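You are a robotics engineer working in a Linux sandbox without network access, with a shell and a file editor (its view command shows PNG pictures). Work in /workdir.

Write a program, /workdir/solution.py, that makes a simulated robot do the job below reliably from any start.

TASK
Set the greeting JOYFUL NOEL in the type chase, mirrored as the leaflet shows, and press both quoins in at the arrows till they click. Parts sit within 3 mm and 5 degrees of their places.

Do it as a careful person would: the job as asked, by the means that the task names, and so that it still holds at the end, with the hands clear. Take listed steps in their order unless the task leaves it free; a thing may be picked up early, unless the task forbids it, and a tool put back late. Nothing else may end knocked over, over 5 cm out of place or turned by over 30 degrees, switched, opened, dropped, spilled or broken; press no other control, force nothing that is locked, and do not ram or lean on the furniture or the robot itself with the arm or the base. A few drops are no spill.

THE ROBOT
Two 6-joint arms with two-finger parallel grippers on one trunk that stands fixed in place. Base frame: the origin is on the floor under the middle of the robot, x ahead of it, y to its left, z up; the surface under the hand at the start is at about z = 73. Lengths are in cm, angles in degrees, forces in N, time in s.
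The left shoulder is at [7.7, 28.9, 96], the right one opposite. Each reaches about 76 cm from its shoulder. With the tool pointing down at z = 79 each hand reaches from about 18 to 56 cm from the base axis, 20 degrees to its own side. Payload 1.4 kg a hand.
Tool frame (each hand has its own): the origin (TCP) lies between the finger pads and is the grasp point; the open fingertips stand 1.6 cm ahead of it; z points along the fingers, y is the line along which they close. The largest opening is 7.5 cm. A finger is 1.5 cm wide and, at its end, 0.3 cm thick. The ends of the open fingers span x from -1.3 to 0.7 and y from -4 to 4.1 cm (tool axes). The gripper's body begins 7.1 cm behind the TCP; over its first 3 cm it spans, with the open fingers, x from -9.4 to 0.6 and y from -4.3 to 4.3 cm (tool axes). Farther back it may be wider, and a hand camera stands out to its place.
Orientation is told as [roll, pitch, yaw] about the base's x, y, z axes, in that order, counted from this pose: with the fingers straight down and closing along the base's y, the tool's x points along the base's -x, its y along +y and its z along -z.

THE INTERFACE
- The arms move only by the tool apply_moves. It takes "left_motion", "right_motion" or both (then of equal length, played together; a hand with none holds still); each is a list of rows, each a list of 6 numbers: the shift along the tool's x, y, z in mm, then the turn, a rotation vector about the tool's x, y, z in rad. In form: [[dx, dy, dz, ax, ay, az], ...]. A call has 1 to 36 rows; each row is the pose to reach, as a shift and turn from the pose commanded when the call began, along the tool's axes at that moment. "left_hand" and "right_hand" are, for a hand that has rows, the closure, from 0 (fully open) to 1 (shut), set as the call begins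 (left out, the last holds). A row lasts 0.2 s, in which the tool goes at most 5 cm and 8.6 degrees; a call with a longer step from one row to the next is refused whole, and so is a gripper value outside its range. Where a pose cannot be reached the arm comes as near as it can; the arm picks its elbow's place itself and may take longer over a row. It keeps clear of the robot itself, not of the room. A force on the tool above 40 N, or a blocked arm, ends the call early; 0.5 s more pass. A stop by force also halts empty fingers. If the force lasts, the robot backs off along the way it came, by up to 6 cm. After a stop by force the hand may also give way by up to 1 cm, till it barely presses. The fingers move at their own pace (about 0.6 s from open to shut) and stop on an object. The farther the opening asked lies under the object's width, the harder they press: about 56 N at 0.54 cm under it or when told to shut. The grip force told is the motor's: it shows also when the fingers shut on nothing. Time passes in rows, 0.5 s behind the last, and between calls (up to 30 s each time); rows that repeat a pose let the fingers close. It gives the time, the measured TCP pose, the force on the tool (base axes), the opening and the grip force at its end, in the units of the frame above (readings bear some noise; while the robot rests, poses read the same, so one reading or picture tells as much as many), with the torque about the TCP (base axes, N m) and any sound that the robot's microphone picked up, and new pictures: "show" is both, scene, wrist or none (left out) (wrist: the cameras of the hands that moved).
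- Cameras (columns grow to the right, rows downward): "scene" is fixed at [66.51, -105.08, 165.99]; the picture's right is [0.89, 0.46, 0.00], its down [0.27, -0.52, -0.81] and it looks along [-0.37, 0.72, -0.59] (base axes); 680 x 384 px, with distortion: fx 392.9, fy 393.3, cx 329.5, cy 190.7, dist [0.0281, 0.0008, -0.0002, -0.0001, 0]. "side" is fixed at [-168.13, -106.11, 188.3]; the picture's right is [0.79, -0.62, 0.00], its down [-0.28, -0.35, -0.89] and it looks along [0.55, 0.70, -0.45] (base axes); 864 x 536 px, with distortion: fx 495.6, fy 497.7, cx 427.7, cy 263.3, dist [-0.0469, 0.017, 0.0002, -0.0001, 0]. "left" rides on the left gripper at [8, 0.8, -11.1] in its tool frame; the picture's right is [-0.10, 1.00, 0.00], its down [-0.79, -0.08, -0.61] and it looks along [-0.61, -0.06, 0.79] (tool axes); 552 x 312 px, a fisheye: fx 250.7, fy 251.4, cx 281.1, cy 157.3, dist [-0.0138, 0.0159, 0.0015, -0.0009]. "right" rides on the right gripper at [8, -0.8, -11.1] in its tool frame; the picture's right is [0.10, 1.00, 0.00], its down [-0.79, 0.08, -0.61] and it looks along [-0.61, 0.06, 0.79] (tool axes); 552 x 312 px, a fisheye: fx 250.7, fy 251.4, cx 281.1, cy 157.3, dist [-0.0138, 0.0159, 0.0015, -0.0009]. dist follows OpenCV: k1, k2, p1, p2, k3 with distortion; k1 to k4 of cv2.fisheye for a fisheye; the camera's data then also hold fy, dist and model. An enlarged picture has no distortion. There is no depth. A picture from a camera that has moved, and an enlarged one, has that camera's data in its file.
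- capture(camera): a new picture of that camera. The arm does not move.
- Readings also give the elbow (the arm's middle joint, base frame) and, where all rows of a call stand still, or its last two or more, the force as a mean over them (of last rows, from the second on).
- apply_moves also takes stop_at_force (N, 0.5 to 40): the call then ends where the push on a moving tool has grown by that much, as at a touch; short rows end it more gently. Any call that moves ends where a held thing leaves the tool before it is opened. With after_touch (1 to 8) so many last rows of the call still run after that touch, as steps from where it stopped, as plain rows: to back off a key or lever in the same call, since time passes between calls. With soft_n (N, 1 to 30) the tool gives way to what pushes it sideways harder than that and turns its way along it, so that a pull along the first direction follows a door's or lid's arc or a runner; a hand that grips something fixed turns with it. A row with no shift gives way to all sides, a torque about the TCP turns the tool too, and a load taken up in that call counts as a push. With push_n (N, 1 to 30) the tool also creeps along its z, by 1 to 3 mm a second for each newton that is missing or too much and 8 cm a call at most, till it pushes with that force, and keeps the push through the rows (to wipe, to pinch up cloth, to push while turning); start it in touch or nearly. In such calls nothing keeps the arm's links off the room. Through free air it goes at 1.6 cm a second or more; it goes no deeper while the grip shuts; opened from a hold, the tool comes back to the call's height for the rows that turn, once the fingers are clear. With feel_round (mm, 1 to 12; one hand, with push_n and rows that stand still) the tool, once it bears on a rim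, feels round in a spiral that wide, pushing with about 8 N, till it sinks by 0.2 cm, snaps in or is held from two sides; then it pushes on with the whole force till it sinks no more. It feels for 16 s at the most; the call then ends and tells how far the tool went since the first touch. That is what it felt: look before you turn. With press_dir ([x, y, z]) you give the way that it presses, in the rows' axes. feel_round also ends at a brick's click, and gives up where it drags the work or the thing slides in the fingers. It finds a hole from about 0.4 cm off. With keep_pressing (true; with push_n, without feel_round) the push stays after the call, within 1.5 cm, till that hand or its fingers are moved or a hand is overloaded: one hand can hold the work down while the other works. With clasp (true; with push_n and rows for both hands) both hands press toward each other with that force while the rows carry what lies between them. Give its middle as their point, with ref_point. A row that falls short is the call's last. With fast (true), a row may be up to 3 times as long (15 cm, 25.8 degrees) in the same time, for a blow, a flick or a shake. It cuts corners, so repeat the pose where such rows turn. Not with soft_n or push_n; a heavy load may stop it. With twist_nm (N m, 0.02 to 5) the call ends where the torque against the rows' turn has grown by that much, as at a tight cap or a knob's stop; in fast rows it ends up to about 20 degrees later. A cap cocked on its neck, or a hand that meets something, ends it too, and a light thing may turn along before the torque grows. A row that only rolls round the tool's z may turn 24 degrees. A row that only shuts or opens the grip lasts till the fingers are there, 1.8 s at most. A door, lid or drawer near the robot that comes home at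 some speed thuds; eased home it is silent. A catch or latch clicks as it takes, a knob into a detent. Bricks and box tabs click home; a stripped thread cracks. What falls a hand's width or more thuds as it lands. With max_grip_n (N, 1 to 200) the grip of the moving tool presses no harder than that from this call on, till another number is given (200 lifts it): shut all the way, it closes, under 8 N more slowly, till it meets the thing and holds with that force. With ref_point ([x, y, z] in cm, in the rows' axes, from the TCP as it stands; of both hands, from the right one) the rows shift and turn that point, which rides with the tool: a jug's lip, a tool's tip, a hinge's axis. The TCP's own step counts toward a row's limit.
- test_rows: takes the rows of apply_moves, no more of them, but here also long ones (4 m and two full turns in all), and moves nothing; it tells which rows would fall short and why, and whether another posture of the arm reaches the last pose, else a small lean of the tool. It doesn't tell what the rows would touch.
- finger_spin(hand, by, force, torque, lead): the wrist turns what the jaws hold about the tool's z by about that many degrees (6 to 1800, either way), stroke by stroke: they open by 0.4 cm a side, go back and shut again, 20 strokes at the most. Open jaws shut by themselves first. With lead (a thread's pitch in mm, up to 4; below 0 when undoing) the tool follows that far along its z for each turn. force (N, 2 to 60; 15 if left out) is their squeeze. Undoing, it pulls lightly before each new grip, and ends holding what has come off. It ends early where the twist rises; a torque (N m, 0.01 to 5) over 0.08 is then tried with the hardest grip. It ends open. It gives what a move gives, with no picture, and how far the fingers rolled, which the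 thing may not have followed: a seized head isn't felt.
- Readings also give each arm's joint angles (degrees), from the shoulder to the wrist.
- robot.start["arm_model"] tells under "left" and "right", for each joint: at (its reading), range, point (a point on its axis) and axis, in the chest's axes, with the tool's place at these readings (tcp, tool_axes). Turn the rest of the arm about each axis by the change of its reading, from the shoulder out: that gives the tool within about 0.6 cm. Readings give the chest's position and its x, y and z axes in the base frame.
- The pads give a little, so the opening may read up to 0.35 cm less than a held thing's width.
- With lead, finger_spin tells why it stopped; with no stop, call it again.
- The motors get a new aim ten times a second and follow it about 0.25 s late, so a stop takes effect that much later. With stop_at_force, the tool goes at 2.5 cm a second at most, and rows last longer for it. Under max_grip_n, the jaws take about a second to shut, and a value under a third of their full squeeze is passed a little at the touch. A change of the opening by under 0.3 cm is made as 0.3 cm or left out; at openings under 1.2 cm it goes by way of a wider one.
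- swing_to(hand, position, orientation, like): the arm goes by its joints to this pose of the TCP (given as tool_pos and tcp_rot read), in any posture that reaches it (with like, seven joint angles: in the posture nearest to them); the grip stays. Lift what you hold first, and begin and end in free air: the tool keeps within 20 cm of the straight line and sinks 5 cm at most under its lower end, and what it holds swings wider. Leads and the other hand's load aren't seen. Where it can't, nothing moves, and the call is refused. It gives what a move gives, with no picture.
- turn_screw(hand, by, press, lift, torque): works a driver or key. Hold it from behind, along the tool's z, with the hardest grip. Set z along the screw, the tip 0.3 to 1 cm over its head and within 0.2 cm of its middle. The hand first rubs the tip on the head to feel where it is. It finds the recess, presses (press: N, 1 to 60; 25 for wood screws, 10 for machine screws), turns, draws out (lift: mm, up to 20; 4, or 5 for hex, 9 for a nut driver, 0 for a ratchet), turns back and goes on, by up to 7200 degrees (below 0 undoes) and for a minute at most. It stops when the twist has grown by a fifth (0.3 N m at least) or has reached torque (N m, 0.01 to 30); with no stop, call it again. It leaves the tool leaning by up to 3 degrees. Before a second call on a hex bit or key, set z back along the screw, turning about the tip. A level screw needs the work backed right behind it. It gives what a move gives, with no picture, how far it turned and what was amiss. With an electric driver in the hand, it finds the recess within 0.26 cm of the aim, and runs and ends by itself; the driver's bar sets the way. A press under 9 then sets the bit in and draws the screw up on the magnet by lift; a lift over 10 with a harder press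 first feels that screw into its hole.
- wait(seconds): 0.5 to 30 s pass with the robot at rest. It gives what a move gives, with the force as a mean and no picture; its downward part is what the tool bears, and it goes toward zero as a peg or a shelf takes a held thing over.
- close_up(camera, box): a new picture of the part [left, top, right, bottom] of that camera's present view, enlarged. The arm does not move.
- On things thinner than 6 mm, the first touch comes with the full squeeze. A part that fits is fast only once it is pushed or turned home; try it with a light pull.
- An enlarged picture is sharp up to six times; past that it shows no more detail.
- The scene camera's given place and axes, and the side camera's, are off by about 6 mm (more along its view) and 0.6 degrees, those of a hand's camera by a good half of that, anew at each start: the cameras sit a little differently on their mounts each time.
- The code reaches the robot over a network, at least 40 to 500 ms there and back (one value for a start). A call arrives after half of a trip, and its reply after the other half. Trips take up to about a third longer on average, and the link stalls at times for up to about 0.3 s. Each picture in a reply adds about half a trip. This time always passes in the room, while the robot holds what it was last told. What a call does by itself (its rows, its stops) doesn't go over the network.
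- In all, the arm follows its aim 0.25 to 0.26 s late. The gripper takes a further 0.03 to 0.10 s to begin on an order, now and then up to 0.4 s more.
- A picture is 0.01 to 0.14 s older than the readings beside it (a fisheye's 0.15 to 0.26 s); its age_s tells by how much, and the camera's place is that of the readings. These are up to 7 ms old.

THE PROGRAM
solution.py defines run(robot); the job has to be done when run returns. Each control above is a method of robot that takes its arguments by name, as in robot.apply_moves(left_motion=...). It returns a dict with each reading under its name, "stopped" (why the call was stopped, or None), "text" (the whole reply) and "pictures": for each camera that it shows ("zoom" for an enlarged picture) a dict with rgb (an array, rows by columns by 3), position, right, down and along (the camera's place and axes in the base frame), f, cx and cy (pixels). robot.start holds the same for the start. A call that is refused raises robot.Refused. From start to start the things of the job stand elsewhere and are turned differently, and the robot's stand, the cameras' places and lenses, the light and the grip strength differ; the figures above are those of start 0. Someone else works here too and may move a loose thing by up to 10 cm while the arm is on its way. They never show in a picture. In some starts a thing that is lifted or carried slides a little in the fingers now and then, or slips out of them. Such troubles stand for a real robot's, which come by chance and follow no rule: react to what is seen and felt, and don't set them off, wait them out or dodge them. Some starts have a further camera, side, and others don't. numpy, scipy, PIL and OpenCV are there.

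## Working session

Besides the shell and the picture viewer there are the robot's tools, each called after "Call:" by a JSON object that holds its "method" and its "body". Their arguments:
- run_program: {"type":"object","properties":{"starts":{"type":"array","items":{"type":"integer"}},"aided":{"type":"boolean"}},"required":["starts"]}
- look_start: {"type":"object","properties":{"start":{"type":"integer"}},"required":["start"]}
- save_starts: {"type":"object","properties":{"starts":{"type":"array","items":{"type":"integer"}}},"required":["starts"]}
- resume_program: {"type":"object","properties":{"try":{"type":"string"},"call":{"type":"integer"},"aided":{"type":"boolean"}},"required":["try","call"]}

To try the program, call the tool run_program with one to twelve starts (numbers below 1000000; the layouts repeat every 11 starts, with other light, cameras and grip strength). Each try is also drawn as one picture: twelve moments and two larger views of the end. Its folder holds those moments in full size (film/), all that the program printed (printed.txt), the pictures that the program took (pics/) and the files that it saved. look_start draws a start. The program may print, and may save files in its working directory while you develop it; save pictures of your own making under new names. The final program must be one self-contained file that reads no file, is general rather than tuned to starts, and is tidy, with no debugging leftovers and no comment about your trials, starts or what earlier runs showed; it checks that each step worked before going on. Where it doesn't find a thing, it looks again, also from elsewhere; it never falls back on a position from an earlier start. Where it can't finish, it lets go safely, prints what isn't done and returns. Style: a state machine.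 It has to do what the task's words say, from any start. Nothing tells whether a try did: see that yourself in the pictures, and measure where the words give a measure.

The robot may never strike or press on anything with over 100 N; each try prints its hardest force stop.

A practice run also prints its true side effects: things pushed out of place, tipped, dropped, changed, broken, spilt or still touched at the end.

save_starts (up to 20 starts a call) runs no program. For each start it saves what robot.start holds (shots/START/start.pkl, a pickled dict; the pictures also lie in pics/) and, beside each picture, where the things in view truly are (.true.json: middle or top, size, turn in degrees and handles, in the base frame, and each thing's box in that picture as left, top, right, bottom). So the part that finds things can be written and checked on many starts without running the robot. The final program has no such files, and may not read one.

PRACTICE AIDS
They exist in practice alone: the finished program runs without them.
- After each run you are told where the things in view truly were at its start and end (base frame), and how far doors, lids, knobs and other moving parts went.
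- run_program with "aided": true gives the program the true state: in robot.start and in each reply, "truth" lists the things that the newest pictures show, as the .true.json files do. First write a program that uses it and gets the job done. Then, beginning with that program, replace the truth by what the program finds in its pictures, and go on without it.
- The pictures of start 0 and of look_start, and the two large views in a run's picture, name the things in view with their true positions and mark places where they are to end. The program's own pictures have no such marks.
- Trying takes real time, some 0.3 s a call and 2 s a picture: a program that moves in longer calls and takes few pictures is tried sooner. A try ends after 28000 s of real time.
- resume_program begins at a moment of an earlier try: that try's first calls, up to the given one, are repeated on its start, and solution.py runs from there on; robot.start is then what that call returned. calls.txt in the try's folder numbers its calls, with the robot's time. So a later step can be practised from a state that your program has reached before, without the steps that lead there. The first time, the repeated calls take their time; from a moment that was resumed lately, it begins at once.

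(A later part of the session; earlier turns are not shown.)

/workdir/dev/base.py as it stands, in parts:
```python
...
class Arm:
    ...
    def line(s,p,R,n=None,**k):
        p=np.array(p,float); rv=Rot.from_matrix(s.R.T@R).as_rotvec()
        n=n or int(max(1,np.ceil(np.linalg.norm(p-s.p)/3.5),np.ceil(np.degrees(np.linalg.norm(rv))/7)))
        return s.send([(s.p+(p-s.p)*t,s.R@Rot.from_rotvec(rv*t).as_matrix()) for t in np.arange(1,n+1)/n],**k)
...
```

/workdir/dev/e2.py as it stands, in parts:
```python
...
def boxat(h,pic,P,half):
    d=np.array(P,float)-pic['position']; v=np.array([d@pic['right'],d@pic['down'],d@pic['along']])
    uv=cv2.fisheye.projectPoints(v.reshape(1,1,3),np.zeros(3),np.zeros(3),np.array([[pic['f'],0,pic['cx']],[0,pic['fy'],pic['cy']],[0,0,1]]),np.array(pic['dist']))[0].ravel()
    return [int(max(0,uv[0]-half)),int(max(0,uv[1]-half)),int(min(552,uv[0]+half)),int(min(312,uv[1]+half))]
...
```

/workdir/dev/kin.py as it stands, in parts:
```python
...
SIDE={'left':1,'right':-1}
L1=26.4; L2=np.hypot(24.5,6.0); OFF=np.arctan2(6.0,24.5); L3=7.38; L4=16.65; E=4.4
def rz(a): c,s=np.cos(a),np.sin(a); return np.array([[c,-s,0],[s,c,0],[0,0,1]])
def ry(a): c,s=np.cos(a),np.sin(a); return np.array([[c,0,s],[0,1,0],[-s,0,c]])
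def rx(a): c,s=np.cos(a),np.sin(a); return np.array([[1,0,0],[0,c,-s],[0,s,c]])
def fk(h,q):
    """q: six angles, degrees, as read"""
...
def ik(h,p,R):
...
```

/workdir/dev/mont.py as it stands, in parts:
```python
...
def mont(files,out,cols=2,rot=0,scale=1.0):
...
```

View /workdir/dev/m.png

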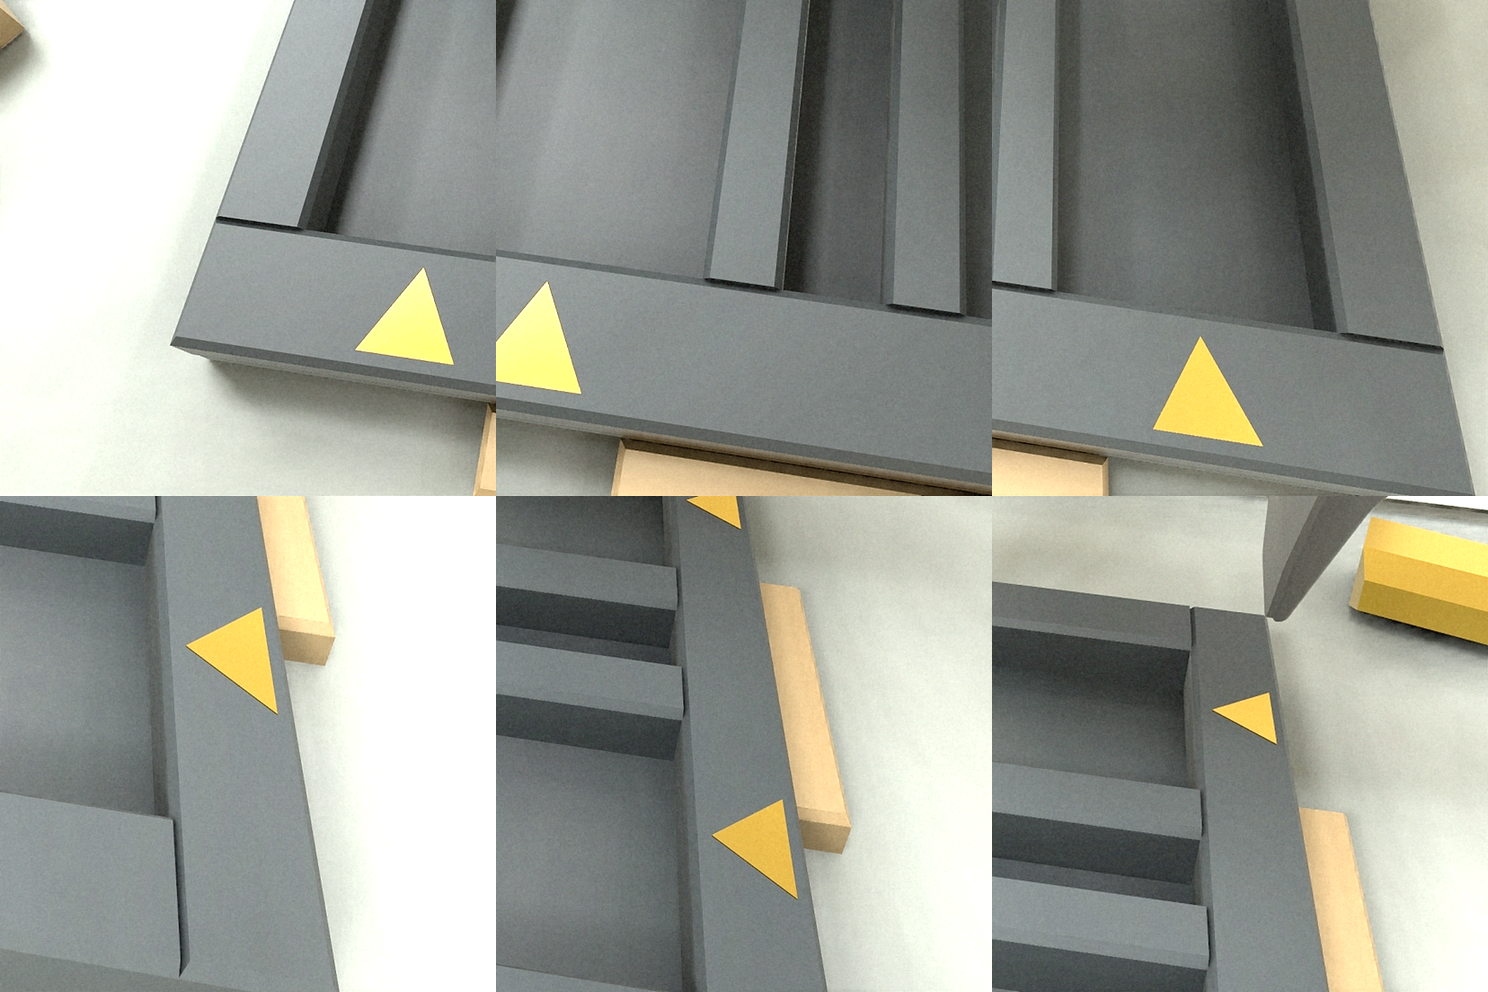

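```bash
cd /workdir; cat > dev/vis0.py <<'EOF'
import numpy as np, cv2
from scipy.spatial import ConvexHull
from scipy.spatial.transform import Rotation as Rot
from kin import *
def pose(R=None,p=(0,0,0)):
    T=np.eye(4); T[:3,3]=p
    if R is not None: T[:3,:3]=R
    return T
def inv(T): return pose(T[:3,:3].T,-T[:3,:3].T@T[:3,3])
def app(T,P): return np.asarray(P,float)@T[:3,:3].T+T[:3,3]
def exp6(v): return pose(Rot.from_rotvec(v[3:]).as_matrix(),v[:3])
def log6(T): return np.r_[T[:3,3],Rot.from_matrix(T[:3,:3]).as_rotvec()]
class Solid:
    def __init__(s,V):
        s.V=V=np.array(V,float); h=ConvexHull(V); eq=h.equations
        _,i=np.unique(eq.round(4)+0.0,axis=0,return_index=True); s.N=eq[i,:3]; s.d=-eq[i,3]
        s.edges=[]
        for f,nb in enumerate(h.neighbors):
            for k,g in enumerate(nb):
                if g>f and eq[f,:3]@eq[g,:3]<0.9999:
                    a,b=np.delete(h.simplices[f],k); s.edges.append([V[a],V[b],eq[f,:3],eq[g,:3]])
    def hides(s,eye,P,grow=-0.02):
        a=s.d+grow-s.N@eye; b=(P-eye)@s.N.T
        with np.errstate(divide='ignore',invalid='ignore'): t=a/b
        lo=np.where(b<0,t,0).max(1); hi=np.where(b>=0,t,1).min(1)
        return np.maximum(lo,0)<np.minimum(hi,1)
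def box(x,y,z): return Solid([(a,b,c) for a in x for b in y for c in z])
def bar(axis,l,w,z,c):
    sec=[(w[0],z[0]),(w[1],z[0]),(w[0],z[1]-c),(w[1],z[1]-c),(w[0]+c,z[1]),(w[1]-c,z[1])]
    return Solid([((a,b,h) if axis==0 else (b,a,h)) for a in l for b,h in sec])
def finger(s,w):
    return Solid([(x,s*(w/2+y),z) for x,y,z in [(.7,0,1.7),(-.9,0,1.7),(.7,.4,1.7),(-.9,.4,1.7),(.7,0,-7),(.7,3.2,-7),(-6,0,-7),(-6,3.2,-7),(.7,3.2,-5)]])
PALM=box((-9.4,.7),(-4.5,4.5),(-10,-6))
def campose(p): return pose(Rot.from_matrix(np.array([p['right'],p['down'],p['along']]).T).as_matrix(),p['position'])
def mount(h):
    s=SIDE[h]; a=np.array([-0.608,-0.0607*s,0.7917]); a/=np.linalg.norm(a); r=np.array([-0.0995*s,0.995,0]); r-=a*(a@r); r/=np.linalg.norm(r)
    return pose(np.array([r,np.cross(a,r),a]).T,(8,.8*s,-11.1))
class View:
    def __init__(s,pic):
        s.im=pic['rgb'].astype(np.float32); s.f=pic['f']; s.c=np.array([pic['cx'],pic['cy']]); s.read=campose(pic)
        s.sm=cv2.GaussianBlur(s.im,(0,0),1.0); s.h,s.w=s.im.shape[:2]
    def px(s,Q): return Q[...,:2]/np.maximum(Q[...,2:],1e-3)*s.f+s.c
    def at(s,uv): return cv2.remap(s.sm,uv.astype(np.float32),None,cv2.INTER_CUBIC,borderMode=cv2.BORDER_REPLICATE)
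def samples(v,T,E,occ,step=6):
    """T: object->camera. occ: [(solid, T solid->camera, grow)]"""
    eye=inv(T)[:3,3]; A,B,n1,n2=E[:,0],E[:,1],E[:,2],E[:,3]
    f1=((eye-A)*n1).sum(1)>0; f2=((eye-A)*n2).sum(1)>0
    dist=np.linalg.norm((A+B)/2-eye,axis=1); n=np.where(f1|f2,(np.linalg.norm(B-A,axis=1)*v.f/dist/step).astype(int),0)
    e=np.repeat(np.arange(len(E)),n); t=(np.arange(len(e))-np.repeat(np.cumsum(n)-n,n)+.5)/n[e]
    P=A[e]+(B-A)[e]*t[:,None]; Q=app(T,P); uv=v.px(Q)
    ok=(Q[:,2]>3)&(uv>4).all(1)&(uv<[v.w-5,v.h-5]).all(1)
    for so,To,g in occ:
        Ti=inv(To); ok[ok]=~so.hides(Ti[:3,3],app(Ti,Q[ok]),g)
    e,t,P,uv=e[ok],t[ok],P[ok],uv[ok]
    D=(B-A)[e]; D/=np.linalg.norm(D,axis=1)[:,None]; tg=v.px(app(T,P+.01*D))-uv; tg/=np.linalg.norm(tg,axis=1)[:,None]+1e-9
    nr=np.c_[-tg[:,1],tg[:,0]]; out=v.px(app(T,P+.01*(n1+n2)[e]))-uv; nr*=np.where((nr*out).sum(1)<0,-1,1)[:,None]
    return e,t,P,uv,nr,(f1!=f2)[e]
def search(v,uv,nr,r,sign=None):
    o=np.arange(-r-1,r+2.); tg=np.c_[nr[:,1],-nr[:,0]]
    pr=sum(v.at(uv[:,None]+nr[:,None]*o[None,:,None]+k*tg[:,None]) for k in(-2,0,2))/3
    g=(pr[:,2:]-pr[:,:-2])/2; m=np.linalg.norm(g,axis=2)
    if sign is not None: m=np.where(g.sum(2)*sign[:,None]>=0,m,0)
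    pk=np.zeros_like(m); pk[:,1:-1]=np.where((m[:,1:-1]>=m[:,:-2])&(m[:,1:-1]>m[:,2:]),m[:,1:-1],0)
    i=np.clip(np.argsort(-pk,axis=1)[:,:3],1,m.shape[1]-2); rows=np.arange(len(m))[:,None]
    a,b,c=m[rows,i-1],m[rows,i],m[rows,i+1]
    return o[1:-1][i]+np.clip((a-c)/(2*(a-2*b+c)-1e-9),-.5,.5),pk[rows,i]/(pr.mean(2)[:,1:-1][rows,i]+20)
def jac(v,T,P,nr):
    Q=app(T,P); z=Q[:,2:]; g=np.c_[nr,-(nr*Q[:,:2]/z).sum(1)]*v.f/z; g=g@T[:3,:3]
    return np.c_[g,np.cross(P,g)]
def fit(v,T,E,occ_fn,radii,polar=False,prior=1e-2):
    for r in radii:
        e,t,P,uv,nr,sil=samples(v,T,E,occ_fn(T))
        off,st=search(v,uv,nr,r,np.ones(len(uv)) if polar else None)
        ok=st>0.012
        for k in range(5):
            res=off-((v.px(app(T,P))-uv)*nr).sum(1)[:,None]; c=max(r/1.5/(1+k),.8)
            sc=ok*np.minimum(st,.3 if polar else .06)/(1+(res/c)**2)**(1 if not polar else .25); j=sc.argmax(1); ar=np.arange(len(j))
            rs=res[ar,j]; w=ok[ar,j]*np.minimum(st[ar,j]/.05,1)/(1+(rs/c)**2)**2*np.where(sil,1,.4)
            J=jac(v,T,P,nr); H=J.T@(J*w[:,None])
            T=T@exp6(np.linalg.solve(H+prior*np.diag([1,1,1,400,400,400.]),J.T@(w*rs)))
    return T,dict(e=e,t=t,uv=uv+nr*off[ar,j][:,None],nr=nr,w=w,rs=rs,H=H,sil=sil)
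G0=dict(X=7.05,Y=10.3,wx=1.6,wy=1.6,r1=.7,r2=1.5,c=.1,fl=.4,ax=3.5,a0=8.95,a1=10.1,aw=.62)
def chase(g):
    X,Y,c=g['X'],g['Y'],g['c']; yi=Y-g['wy']; z=(g['fl'],1.6); S=[]
    for s in(1,-1):
        S+=[bar(0,(-X,X),sorted((s*yi,s*Y)),z,c),bar(1,(-yi,yi),sorted((s*X,s*(X-g['wx']))),z,c),bar(1,(-yi,yi),sorted((s*g['r1'],s*g['r2'])),z,c)]
    E=[]
    for k,so in enumerate(S):
        ee=[e for e in so.edges if np.linalg.norm(e[0]-e[1])>5 and e[0][2]>1]
        ee=[[*sorted([e[0],e[1]],key=lambda a:tuple(a)),*sorted([e[2],e[3]],key=lambda a:a[2])] for e in ee]
        E+=sorted(ee,key=lambda e:tuple(e[0].round(3)))
    up=np.array([0,0,1.])
    for s in(1,-1):
        t=np.array([[s*g['ax'],-g['a0'],1.63],[s*g['ax']-g['aw'],-g['a1'],1.63],[s*g['ax']+g['aw'],-g['a1'],1.63]])
        for i in range(3):
            o=t[i]+t[i-1]-2*t[i-2]; E.append([t[i-1],t[i],up,o/np.linalg.norm(o)*1e-3-up])
    return S,np.array(E)
def outline():
    V=np.array([(x,y,z) for x in(-7.05,7.05) for y in(-10.3,10.3) for z in(0.1,1.55)]); return np.array(Solid(V).edges)
def handocc(h,w,g=.35):
    Ti=inv(mount(h)); return [(finger(1,w),Ti,g),(finger(-1,w),Ti,g),(PALM,Ti,g)]
def draw(v,T,E,occ,k=2.0):
    im=np.clip(v.im*k,0,255).astype(np.uint8)
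    for u in samples(v,T,E,occ,4)[3]: im[int(round(u[1])),int(round(u[0]))]=(0,255,0)
    return im
EOF
cat > dev/c1.py <<'EOF'
import sys,pickle; sys.path.insert(0,'/workdir/dev')
from vis0 import *; from mont import mont
S,E=chase(G0); O=outline(); out=[]
def coarse(v,T,ho):
    g=cv2.GaussianBlur(np.log(v.im.mean(2)+8),(0,0),2); best=None
    eye=inv(T)[:3,3]; f=((eye-O[:,0])*O[:,2]).sum(1)>0; Os=O[f!=(((eye-O[:,0])*O[:,3]).sum(1)>0)]
    e,t,P,uv,nr,sil=samples(v,T,Os,ho,10); Q=app(T,P)
    a=np.radians(np.arange(-9,9.1,.75)); Rs=Rot.from_rotvec([(x,y,z) for x in a for y in a for z in a[::3]]).as_matrix()
    U=v.px(np.einsum('kij,nj->kni',Rs,Q)); rm=lambda u:cv2.remap(g,u.astype(np.float32),None,1,borderMode=cv2.BORDER_REPLICATE)
    sc=np.clip(rm(U+7*nr)-rm(U-7*nr),-.3,.8).sum(1)
    T=pose(Rs[sc.argmax()])@T
    return fit(v,T,Os,lambda T:ho,(20,12,8,5),polar=True,prior=3)[0]
if __name__=='__main__':
  for st in (0,3,4,7):
    for i,e in enumerate(pickle.load(open(f'runs/007_start{st}/log.pkl','rb'))):
        v=View(e['pic']); C=pose(None,e['C']-[0,0,.8]); T=inv(v.read)@C; ho=handocc(e['h'],7.5)
        T=coarse(v,T,ho); T,r=fit(v,T,E,lambda T:ho+[(s,T,-.02) for s in S],(8,5,3))
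        out.append(dict(st=st,i=i,T=T,r=r,C=C,**{k:e[k] for k in('h','pic','mv','cmd')}))
    print(st,' '.join('%.2f'%(np.abs(o['r']['rs'])<1).mean() for o in out if o['st']==st))
  pickle.dump(out,open('dev/c1.pkl','wb'))
EOF
time python3 dev/c1.py
```

```text
0 0.51 0.54 0.54 0.51 0.54 0.50 0.51 0.55 0.44 0.44 0.44 0.50 0.54 0.47 0.47 0.57 0.49 0.50 0.43 0.48 0.49 0.57 0.54 0.50 0.55 0.50 0.58 0.58 0.57 0.53 0.52 0.61 0.59 0.52 0.59 0.55 0.52 0.49 0.58 0.57 0.55 0.60 0.62 0.56
3 0.52 0.49 0.49 0.53 0.48 0.52 0.51 0.52 0.51 0.48 0.56 0.55 0.50 0.51 0.55 0.56 0.44 0.44 0.54 0.57 0.50 0.50 0.60 0.57 0.62 0.47 0.52 0.57 0.44 0.57 0.52 0.50 0.60 0.52 0.55 0.61 0.59 0.48 0.57 0.57 0.55 0.50 0.51 0.54
4 0.51 0.45 0.63 0.58 0.55 0.54 0.47 0.56 0.45 0.50 0.51 0.52 0.56 0.47 0.57 0.45 0.43 0.60 0.49 0.53 0.55 0.62 0.57 0.48 0.47 0.38 0.49 0.39 0.44 0.60 0.49 0.49 0.52 0.46 0.55 0.57 0.52 0.51 0.52 0.44 0.38 0.56 0.53 0.59
7 0.52 0.54 0.49 0.53 0.49 0.45 0.55 0.50 0.55 0.52 0.56 0.53 0.48 0.57 0.54 0.49 0.48 0.50 0.52 0.54 0.42 0.48 0.48 0.47 0.59 0.47 0.47 0.61 0.51 0.51 0.57 0.55 0.50 0.56 0.46 0.45 0.50 0.59 0.49 0.48 0.50 0.46 0.53 0.50
real	0m15.606s
user	0m14.878s
sys	0m1.101s
```

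```bash
cd /workdir; rm -f dev/m.png; cat > dev/c2.py <<'EOF'
from c1 import *
log=pickle.load(open('../runs/008_start5/log.pkl','rb')); C=pose(None,[54.7,-7,73.9]); ims=[]
def ortho(v,T,xs,ys,z,s):
    X,Y=np.meshgrid(np.arange(xs[0],xs[1],1/s),np.arange(ys[1],ys[0],-1/s))
    return cv2.remap(v.im,v.px(app(T,np.dstack([X,Y,X*0+z]))).astype(np.float32),None,1)
for k in (0,4):
    v=View(log[k]['pic']); ho=handocc('right',7.5); T=coarse(v,inv(v.read)@C,ho); T,r=fit(v,T,E,lambda T:ho+[(s,T,-.02) for s in S],(8,5,3))
    o=np.max([ortho(View(log[k+j]['pic']),T,(-7.5,7.5),(-11,-6.5),1.6,100) for j in (1,2,3)],0)
    o=np.clip(o*2.8,0,255).astype(np.uint8)
    for x in np.arange(-7,7.1,.5): cv2.line(o,(int((x+7.5)*100),0),(int((x+7.5)*100),14 if x%1 else 30),(255,0,0))
    for y in np.arange(-11,-6.5,.5): cv2.line(o,(0,int((-6.5-y)*100)),(14 if y%1 else 30,int((-6.5-y)*100)),(255,0,0))
    ims.append(o)
mont(ims,'m.png',1)
EOF
cd dev; python3 c2.py
```

```text
(no output)
```

View /workdir/dev/m.png

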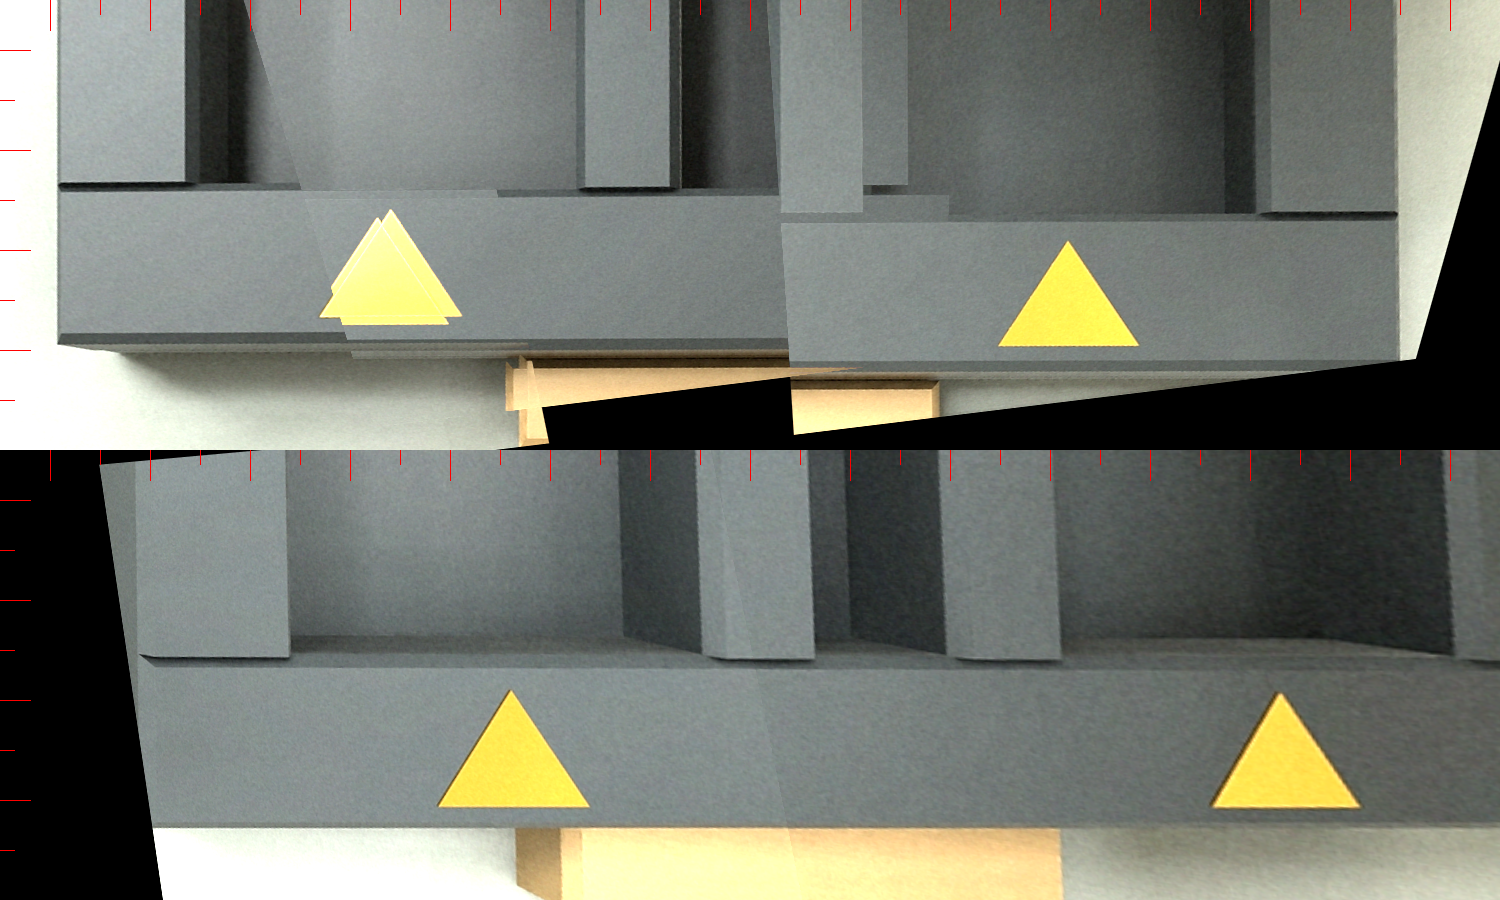

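```bash
cd /workdir/dev; rm -f m.png; cat > c3.py <<'EOF'
from c1 import *
from scipy.optimize import least_squares
import vis0
D=pickle.load(open('c1.pkl','rb'))
g=dict(G0,wx=1.4,r1=.7,r2=1.7,ax=3.65,a0=9.0,a1=10.05,aw=.7,c=.12)
keys=['X','Y','wx','wy','r1','r2','ax','a0','a1','aw','c']
V=[View(d['pic']) for d in D]
for d,v in zip(D,V): d['T']=coarse(v,inv(v.read)@d['C'],handocc(d['h'],7.5))
for it in range(5):
    S,E=chase(g); dE=[(chase(dict(g,**{k:g[k]+1e-3}))[1]-E)/1e-3 for k in keys]
    HH=np.zeros((len(keys),)*2); bb=np.zeros(len(keys)); q=[]
    for d,v in zip(D,V):
        ho=handocc(d['h'],7.5); T,r=fit(v,d['T'],E,lambda T:ho+[(s,T,-.02) for s in S],(5,3)); d['T']=T; d['r']=r
        e,t=r['e'],r['t'][:,None]; P=E[e,0]*(1-t)+E[e,1]*t; J=jac(v,T,P,r['nr']); rs=((r['uv']-v.px(app(T,P)))*r['nr']).sum(1)
        G=np.stack([(J[:,:3]*(de[e,0]*(1-t)+de[e,1]*t)).sum(1) for de in dE],1); w=r['w'][:,None]
        A=J.T@(J*w)+1e-3*np.eye(6); B=J.T@(G*w); HH+=G.T@(G*w)-B.T@np.linalg.solve(A,B); bb+=G.T@(w[:,0]*rs)-B.T@np.linalg.solve(A,J.T@(w[:,0]*rs)); q.append((abs(rs)<1).mean())
    HH[1,1]+=1e12; HH[-1,-1]+=1e12
    dg=np.linalg.solve(HH,bb)
    for k,x in zip(keys,dg): g[k]+=x
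    print({k:round(float(g[k]),3) for k in keys},np.mean(q).round(3),np.min(q).round(3))
pickle.dump((g,D),open('c3.pkl','wb'))
acc=0;n=0
for d,v in zip(D,V):
    X,Y=np.meshgrid(np.arange(-7.5,7.5,.01),np.arange(-6.5,-11,-.01)); Q=app(d['T'],np.dstack([X,Y,X*0+1.6]))
    if d['T'][2,2]<-0.72: o=cv2.remap(v.im,v.px(Q).astype(np.float32),None,1); acc=acc+o; n=n+(o.sum(2,keepdims=True)>0)
o=np.clip(acc/n*2.8,0,255).astype(np.uint8); print(n.max())
for x in np.arange(-7,7.1,.5): cv2.line(o,(int((x+7.5)*100),0),(int((x+7.5)*100),14 if x%1 else 30),(255,0,0))
mont([o],'m.png',1)
EOF
time python3 c3.py
```

```text
{'X': 7.058, 'Y': 10.3, 'wx': 1.413, 'wy': 1.606, 'r1': 0.671, 'r2': 1.701, 'ax': 3.654, 'a0': 8.979, 'a1': 10.054, 'aw': 0.711, 'c': 0.12} 0.589 0.335
{'X': 7.064, 'Y': 10.3, 'wx': 1.423, 'wy': 1.61, 'r1': 0.657, 'r2': 1.703, 'ax': 3.655, 'a0': 8.965, 'a1': 10.055, 'aw': 0.716, 'c': 0.12} 0.631 0.368
{'X': 7.07, 'Y': 10.3, 'wx': 1.433, 'wy': 1.612, 'r1': 0.648, 'r2': 1.706, 'ax': 3.657, 'a0': 8.957, 'a1': 10.054, 'aw': 0.718, 'c': 0.12} 0.65 0.371
{'X': 7.075, 'Y': 10.3, 'wx': 1.441, 'wy': 1.614, 'r1': 0.643, 'r2': 1.709, 'ax': 3.659, 'a0': 8.953, 'a1': 10.053, 'aw': 0.719, 'c': 0.12} 0.663 0.372
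{'X': 7.08, 'Y': 10.3, 'wx': 1.449, 'wy': 1.615, 'r1': 0.64, 'r2': 1.711, 'ax': 3.66, 'a0': 8.952, 'a1': 10.053, 'aw': 0.719, 'c': 0.12} 0.671 0.37
23
real	0m29.634s
user	0m27.427s
sys	0m2.752s
```

View /workdir/dev/m.png

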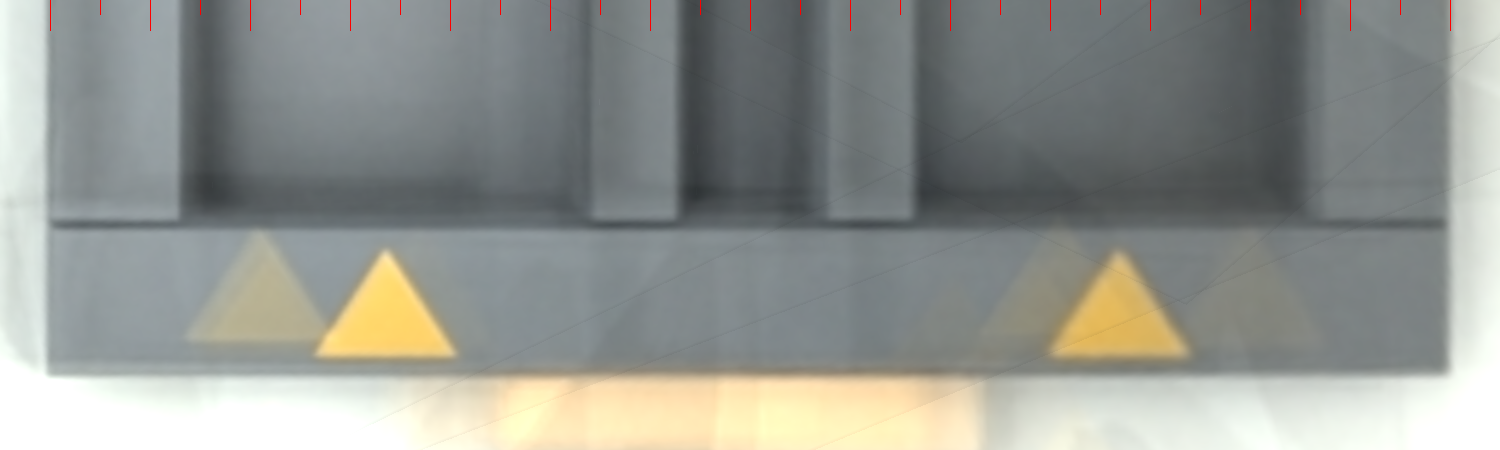

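```bash
cd /workdir/dev; cat > c4.py <<'EOF'
from c1 import *
from scipy.optimize import least_squares
np.set_printoptions(linewidth=200,suppress=True,precision=2)
g,D=pickle.load(open('c3.pkl','rb'))
def fkx(h,q,th):
    s=SIDE[h]; q=np.radians(q)
    X=lambda i:exp6(th[6*i:6*i+6]*[1,1,1,.01745,.01745,.01745])
    T=pose(None,[6,30*s,96.])@X(0)@pose(rz(-s*q[0]))@pose(None,[2,0,0])@X(1)@pose(ry(q[1]))@pose(None,[0,0,L1])@X(2)@pose(ry(q[2]))@pose(None,[-6,0,24.5])@X(3)@pose(ry(q[3]))@pose(None,[0,0,L3])@X(4)@pose(rx(-s*(q[4]-np.pi/2)))@X(5)@pose(rz(-s*q[5]))@pose(None,[4.4,0,L4])@X(6)
    return T
def prep(st,h):
    out=[]
    for d in D:
        if d['st']==st and d['h']==h:
            Tr=campose(d['pic'])@inv(mount(h)); q=ik(h,Tr[:3,3],Tr[:3,:3])[0]
            out.append((q,Tr,d['C']@inv(d['T'])@inv(mount(h)),(abs(d['r']['rs'])<1).mean(),d))
    return out
if __name__=='__main__':
  for st,h in((0,'left'),(3,'right')):
    print(st,h)
    for q,Tr,Tm,ql,d in prep(st,h):
        e=log6(inv(Tr)@Tm); print(q.round(0),e[:3],np.degrees(e[3:]),ik(h,Tm[:3,3],Tm[:3,:3])[0]-q,round(ql,2))
EOF
python3 c4.py
```

```text
0 left
[ 30.  56.  57.  38.  80. -10.] [-0.25 -0.06 -0.23] [ 0.06 -1.28  4.25] [ 0.28 -1.61  2.65 -2.35 -0.19 -3.77] 0.66
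[30. 55. 59. 39. 77. -3.] [-0.1   0.21 -0.13] [-0.01 -1.2   4.09] [ 0.03 -1.42  2.64 -2.45 -0.07 -3.8 ] 0.72
[ 41.  53.  44.  71. 112.  78.] [ 0.45  0.25 -0.21] [ 0.81 -0.27  3.48] [ 0.61 -1.67  3.16 -2.16  0.19 -3.17] 0.74
[ 45.  51.  64.  30. 115.  46.] [ 0.03 -0.01 -0.47] [ 0.83 -0.95  3.67] [ 0.51 -1.4   2.27 -2.06  0.37 -3.8 ] 0.7
[ 26.  48.  73.  33.  76. -35.] [-0.56 -0.04 -0.26] [-0.43 -1.32  4.2 ] [ 0.45 -1.37  1.84 -1.92 -0.23 -3.45] 0.68
[ 42.  55.  41.  66.  84. -42.] [-0.64  0.01 -0.08] [-0.6  -1.3   3.96] [ 0.54 -1.5   2.5  -2.42 -0.29 -3.29] 0.64
[ 46.  38.  81.  22. 102.  26.] [ 0.09 -0.11 -0.34] [ 0.6  -1.04  4.2 ] [ 0.58 -1.15  1.88 -1.86  0.24 -4.  ] 0.68
[ 27.  39.  85.  18.  69. -22.] [-0.41 -0.08 -0.3 ] [-0.22 -1.27  4.3 ] [ 0.33 -1.41  1.9  -1.93 -0.11 -3.54] 0.73
[ 51.  46.  67.  32. 112.  36.] [ 0.17 -0.12 -0.38] [ 0.6  -0.92  3.92] [ 0.67 -1.09  1.89 -1.75  0.41 -3.77] 0.71
[37. 49. 74. 17. 86.  9.] [-0.06 -0.17 -0.24] [-0.12 -1.3   4.18] [ 0.61 -1.31  2.36 -2.35  0.68 -3.64] 0.74
[40. 59. 55. 31. 90.  6.] [-0.12 -0.07 -0.21] [-0.02 -1.24  4.08] [ 0.43 -1.5   2.78 -2.51  0.36 -3.73] 0.73
[ 48.  39.  95.   8. 111.  34.] [ 0.05 -0.   -0.38] [ 0.7  -0.8   3.92] [ 0.49 -0.91  1.43 -1.5   0.13 -3.91] 0.68
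[34. 37. 85. 26. 93.  9.] [-0.24 -0.2  -0.36] [ 0.14 -1.65  3.89] [ 0.64 -1.37  1.84 -2.1   0.41 -3.46] 0.71
[ 23.  49.  76.  21.  65. -23.] [-0.35 -0.08 -0.29] [-0.03 -1.23  4.51] [ 0.21 -1.51  2.25 -2.08 -0.37 -3.78] 0.7
[ 36.  48.  70.  30.  85. -11.] [-0.25 -0.24 -0.22] [ 0.1  -1.22  4.24] [ 0.54 -1.3   2.1  -2.01 -0.07 -3.68] 0.68
[ 43.  49.  63.  46. 113.  24.] [ 0.06 -0.15 -0.34] [ 0.46 -1.22  3.98] [ 0.68 -1.3   2.21 -2.07  0.28 -3.85] 0.68
[ 38.  63.  42.  53.  91. -14.] [-0.2  -0.24 -0.1 ] [-0.31 -1.49  4.16] [ 0.61 -2.6   5.11 -4.    0.13 -3.64] 0.69
[ 32.  52.  58.  49.  68. -63.] [-0.69  0.19 -0.19] [-0.31 -0.59  4.13] [ 0.47 -0.75  0.51 -0.52 -0.22 -3.44] 0.63
[ 43.  62.  47.  42. 122.  32.] [-0.65 -1.15 -0.46] [-2.55 -1.    6.57] [  1.91   9.91 -20.21  11.89   3.6   -4.28] 0.43
[ 30.  70.  30.  75.  91. 103.] [ 0.18  0.52 -0.21] [1.04 0.15 3.88] [ 0.28 -3.98  7.52 -4.58  0.08 -3.62] 0.64
[35. 43. 64. 44. 96. 17.] [-0.06 -0.11 -0.29] [ 0.48 -1.38  3.8 ] [ 0.45 -1.55  2.44 -2.31  0.11 -3.57] 0.7
[ 36.  42.  82.  28.  77. -23.] [-0.34  0.08 -0.28] [-0.39 -1.02  4.07] [ 0.29 -1.13  1.36 -1.42  0.07 -3.56] 0.72
3 right
[ 37.  61.  42.  52. 109.  41.] [ 0.81  0.4  -0.61] [-1.92 -1.28 -1.98] [ 1.03 -4.78  9.32 -6.57 -0.18 -1.75] 0.82
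[ 31.  45.  69.  48.  85. -36.] [-0.21  0.46 -0.28] [ 1.16 -2.17 -2.81] [ 0.63 -3.4   5.78 -4.87 -0.17 -2.  ] 0.73
[39. 43. 72. 47. 99. 19.] [ 0.49  0.59 -0.35] [-1.11 -2.2  -2.16] [ 1.04 -3.07  5.32 -4.56 -0.01 -1.54] 0.71
[31. 43. 69. 40. 87. 14.] [ 0.43  0.46 -0.51] [-0.87 -2.33 -2.77] [ 0.76 -3.69  6.24 -5.05  0.05 -2.  ] 0.75
[32. 41. 75. 40. 91. 18.] [ 0.47  0.42 -0.45] [-1.16 -2.41 -2.64] [ 0.77 -3.5   5.88 -5.01 -0.1  -1.98] 0.73
[ 20.  47.  66.  51.  70. 107.] [ 0.67 -0.36 -0.6 ] [-1.97  1.58 -3.38] [ 0.25 -2.79  4.21 -3.99 -0.9  -2.27] 0.69
[ 51.  46.  78.  36. 129.  51.] [0.28 1.49 0.08] [ 0.49 -1.21 -3.13] [ 1.55  3.82 -5.55  2.41  1.78 -1.57] 0.45
[ 23.  57.  47.  57.  79. -33.] [-0.01  0.28 -0.39] [ 0.85 -2.17 -2.99] [ 0.19 -4.86  8.7  -6.19 -0.45 -2.35] 0.74
[33. 53. 49. 61. 79.  3.] [ 0.33  0.47 -0.12] [-0.37 -2.45 -3.08] [ 0.65 -4.81  8.71 -6.53 -0.1  -1.96] 0.73
[ 25.  66.  38.  70.  61. -75.] [-0.21  0.12 -0.17] [ 2.07 -0.67 -3.73] [ 0.13 -5.9  11.1  -7.75 -0.14 -2.39] 0.68
[ 24.  54.  50.  65.  69. -53.] [-0.22  0.23 -0.23] [ 1.73 -1.62 -3.46] [ 0.28 -4.57  7.92 -5.97 -0.23 -2.27] 0.77
[ 37.  51.  59.  41.  90. -14.] [ 0.07  0.45 -0.44] [ 0.13 -2.29 -2.72] [ 0.55 -3.74  6.85 -5.37 -0.18 -2.22] 0.75
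[ 34.  62.  34.  78.  89. -11.] [ 0.08  0.72 -0.01] [ 0.17 -2.55 -2.53] [ 0.88 -6.44 12.1  -8.19 -0.23 -1.62] 0.73
[40. 38. 77. 32. 99. 19.] [ 0.49  0.67 -0.63] [-1.06 -2.1  -2.46] [ 1.22 -2.99  5.1  -4.32  0.34 -1.79] 0.75
[ 45.  52.  57.  45. 109.  55.] [ 0.92  0.33 -0.54] [-2.1  -1.08 -1.95] [ 1.22 -3.15  6.21 -5.15  0.19 -1.59] 0.74
[ 37.  63.  39.  55.  82. -35.] [-0.14  0.44 -0.37] [ 0.78 -1.85 -2.89] [ 0.45 -5.33 10.   -6.7  -0.28 -2.21] 0.67
[ 40.  52.  68.  23. 109.  36.] [ 0.64  0.31 -0.72] [-1.54 -1.67 -2.08] [ 1.03 -2.91  6.   -5.19  0.34 -2.01] 0.82
[ 37.  44.  83.  20. 111.  30.] [-0.11  0.31  0.07] [-2.19 -3.54 -2.33] [ 0.43 -1.79  5.09 -7.61 -0.01 -3.51] 0.6
[37. 41. 82. 20. 97. 20.] [ 0.56  0.66 -0.74] [-1.19 -2.09 -2.73] [ 1.19 -2.99  5.4  -4.69  0.28 -2.06] 0.8
[ 32.  55.  50.  56.  77. -31.] [-0.16  0.46 -0.18] [ 0.97 -1.85 -3.03] [ 0.61 -4.13  7.49 -5.63  0.05 -1.96] 0.66
[ 29.  36.  91.  12.  76. -16.] [-0.05  0.61 -0.66] [ 0.18 -2.29 -3.59] [ 0.64 -3.02  5.06 -4.47 -0.06 -2.55] 0.75
[ 15.  58.  56.  49.  71. 106.] [ 0.63 -0.19 -0.64] [-0.86  1.47 -2.67] [ 0.08 -1.76  2.26 -1.82 -1.17 -2.15] 0.58
```

```bash
cd /workdir/dev; cat > c5.py <<'EOF'
from c4 import *
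def grav(q):
    q=np.radians(q); a=q[1]; b=a+q[2]-OFF; c=q[1]+q[2]+q[3]
    t4=0.7*11*np.sin(c)*1.0; t3=t4+(0.9*.5+1.4)*L2*np.sin(b); t2=t3+(1.4*.5+2.3)*L1*np.sin(a)
    return np.array([0,t2,t3,t4,0.7*8*(np.cos(q[4])),0])/100
def model(h,q,sg,th,kind):
    dq=th[:6].copy()
    if 's' in kind: dq+=th[12:18]*grav(q)
    if 'b' in kind: dq+=th[18:24]*sg
    if 'g' in kind: dq+=th[24:30]*(q-[35,50,60,40,90,0])/100
    p,R=fk(h,q+dq); T=pose(R,p)@exp6(th[6:12]*[1,1,1,.01745,.01745,.01745])
    if 'l' in kind: T=fkx(h,q+dq,np.r_[th[30:66],th[6:12]])
    return T
SG=np.r_[[4]*6,[.4]*3,[.6]*3,[2]*6,[.5]*6,[1]*6,np.tile([.15,.15,.15,.4,.4,.4],6)]
for kind in('','s','sb','sbg','sbl'):
  print('kind',kind)
  for st in(0,3,4,7):
    for h in SIDE:
        P=[x for x in prep(st,h) if x[3]>.62]
        sg=[np.sign(ik(h,*x[4]['cmd'])[0]-x[0]) for x in P]
        Ls=[np.linalg.cholesky(np.linalg.inv(np.linalg.inv(x[4]['r']['H']+1e-3*np.eye(6))*30+np.diag([.02**2]*3+[.0015**2]*3))).T for x in P]
        def err(th): return np.array([log6(inv(x[4]['T'])@inv(model(h,x[0],s,th,kind)@mount(h))@x[4]['C']) for x,s in zip(P,sg)])
        r=least_squares(lambda th:np.r_[np.einsum('nij,nj->ni',Ls,err(th)).ravel(),th/SG],np.zeros(66),loss='soft_l1',max_nfev=12)
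        e=err(r.x); print(st,h[0],len(P),np.median(abs(e[:,:3]),0)*10,np.median(abs(np.degrees(e[:,3:])),0),'cost %.0f'%r.cost,*([r.x[:6],r.x[6:12],r.x[13:17],r.x[18:24]] if kind=='sb' else []))
EOF
time python3 c5.py
```

```text
kind 
0 l 21 [0.62 0.43 0.6 ] [0.2  0.4  0.13] cost 84
0 r 19 [0.47 0.95 0.43] [0.12 0.31 0.18] cost 72
3 l 14 [0.7  1.33 1.59] [0.69 0.29 0.09] cost 206
3 r 19 [0.67 0.78 0.71] [0.54 0.59 0.16] cost 99
4 l 20 [1.02 0.82 0.85] [0.57 0.51 0.15] cost 147
4 r 8 [1.45 1.98 3.64] [0.7  0.53 0.58] cost 106
7 l 16 [0.86 2.   1.26] [0.59 0.75 0.24] cost 156
7 r 15 [0.78 0.98 0.71] [0.57 0.21 0.33] cost 144
kind s
0 l 21 [0.69 0.33 0.45] [0.12 0.47 0.14] cost 76
0 r 19 [0.31 0.85 0.4 ] [0.1  0.24 0.16] cost 61
3 l 14 [2.03 1.35 1.72] [0.66 0.3  0.07] cost 225
3 r 19 [0.82 0.74 0.57] [0.35 0.67 0.14] cost 78
4 l 20 [0.97 0.63 0.61] [0.28 0.57 0.21] cost 104
4 r 8 [1.08 1.84 1.63] [0.77 0.54 0.5 ] cost 77
7 l 16 [0.73 1.74 1.15] [0.36 0.69 0.26] cost 120
7 r 15 [0.86 0.95 0.49] [0.4  0.26 0.36] cost 122
kind sb
0 l 21 [0.68 0.54 0.61] [0.19 0.43 0.1 ] cost 73 [ 0.23 -0.21  0.15 -0.47 -0.74 -2.02] [-0.08  0.16 -0.35 -0.58 -0.66  1.8 ] [ 0.16 -0.1  -0.02 -0.01] [-0.04  0.04  0.02  0.02 -0.12 -0.09]
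0 r 19 [0.25 0.63 0.52] [0.17 0.24 0.1 ] cost 50 [-0.24  1.23 -1.19  0.16  0.22  2.16] [ 0.02 -0.11 -0.05  0.45  0.18  0.31] [-0.19  1.52  0.93  0.14] [-0.03 -0.03 -0.   -0.01  0.24 -0.11]
3 l 14 [1.13 1.13 1.63] [0.58 0.37 0.1 ] cost 188 [-0.99  2.59 -1.17  3.86 -0.48 -1.63] [-0.25  0.16  1.16  0.29  1.81  0.66] [-1.62 -0.6   0.48 -0.21] [-0.02 -0.   -0.07  0.06  0.16 -0.09]
3 r 19 [0.91 0.38 0.62] [0.29 0.63 0.14] cost 69 [ 0.4  -1.97  0.72 -1.78 -0.91 -1.61] [ 0.47  0.1  -0.62  0.44 -0.68 -0.71] [ 1.43  0.56 -0.39  0.25] [-0.09 -0.03 -0.03  0.02 -0.13 -0.01]
4 l 20 [2.07 0.68 1.44] [0.29 1.33 0.09] cost 151 [ 0.46 -0.52 -0.44 -0.7   0.2  -0.52] [ 0.42  0.68 -0.73 -0.5  -0.6   0.45] [ 0.1  -0.2   0.   -0.01] [-0.08 -0.08 -0.15 -0.07 -0.09 -0.02]
4 r 8 [1.94 1.08 1.77] [0.55 1.49 1.03] cost 146 [-0.56  0.68  0.63  0.74  0.87 -0.93] [-0.29 -0.27  0.26  0.03  0.43 -0.88] [ 0.48  0.3   0.03 -0.  ] [ 0.07 -0.26  0.11  0.11  0.2   0.9 ]
7 l 16 [0.54 1.39 0.6 ] [0.44 0.52 0.23] cost 102 [-0.39  2.39 -0.24  1.53  0.59 -1.11] [ 0.29  0.51  0.01 -0.32  0.98  0.56] [-1.57 -0.27  0.56 -0.22] [-0.02 -0.07  0.04  0.1   0.15 -0.15]
7 r 15 [0.87 0.63 1.07] [0.44 0.29 0.39] cost 110 [ 1.71 -2.96  0.66 -2.34  3.2   1.41] [-0.32 -0.16 -0.1   0.43 -0.84  0.08] [ 2.42  0.77  0.72 -0.51] [-0.01  0.02  0.08  0.17  0.03  0.13]
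kind sbg
0 l 21 [0.74 0.51 0.51] [0.15 0.42 0.08] cost 71
0 r 19 [0.25 0.54 0.43] [0.13 0.23 0.17] cost 54
3 l 14 [1.45 1.35 1.98] [0.64 0.52 0.2 ] cost 224
3 r 19 [0.93 0.52 0.77] [0.27 0.95 0.16] cost 83
4 l 20 [1.56 0.66 0.79] [0.33 1.03 0.24] cost 119
4 r 8 [1.84 1.07 1.69] [0.6  1.49 1.04] cost 143
7 l 16 [0.75 1.58 1.01] [0.45 0.5  0.26] cost 102
7 r 15 [2.13 0.75 1.9 ] [0.59 1.41 0.3 ] cost 173
kind sbl
0 l 21 [0.57 0.55 0.51] [0.22 0.14 0.09] cost 76
0 r 19 [0.37 0.49 0.43] [0.25 0.16 0.12] cost 37
3 l 14 [2.51 0.94 1.41] [0.37 0.15 0.1 ] cost 216
3 r 19 [0.48 0.36 0.29] [0.12 0.07 0.08] cost 45
4 l 20 [1.12 0.47 0.94] [0.15 0.49 0.13] cost 96
4 r 8 [1.89 1.19 2.69] [0.48 1.55 0.33] cost 113
7 l 16 [0.79 1.86 1.33] [0.7  1.01 0.18] cost 135
7 r 15 [2.87 1.31 2.19] [0.36 2.52 0.44] cost 262
real	1m28.912s
user	2m5.711s
sys	0m0.243s
```

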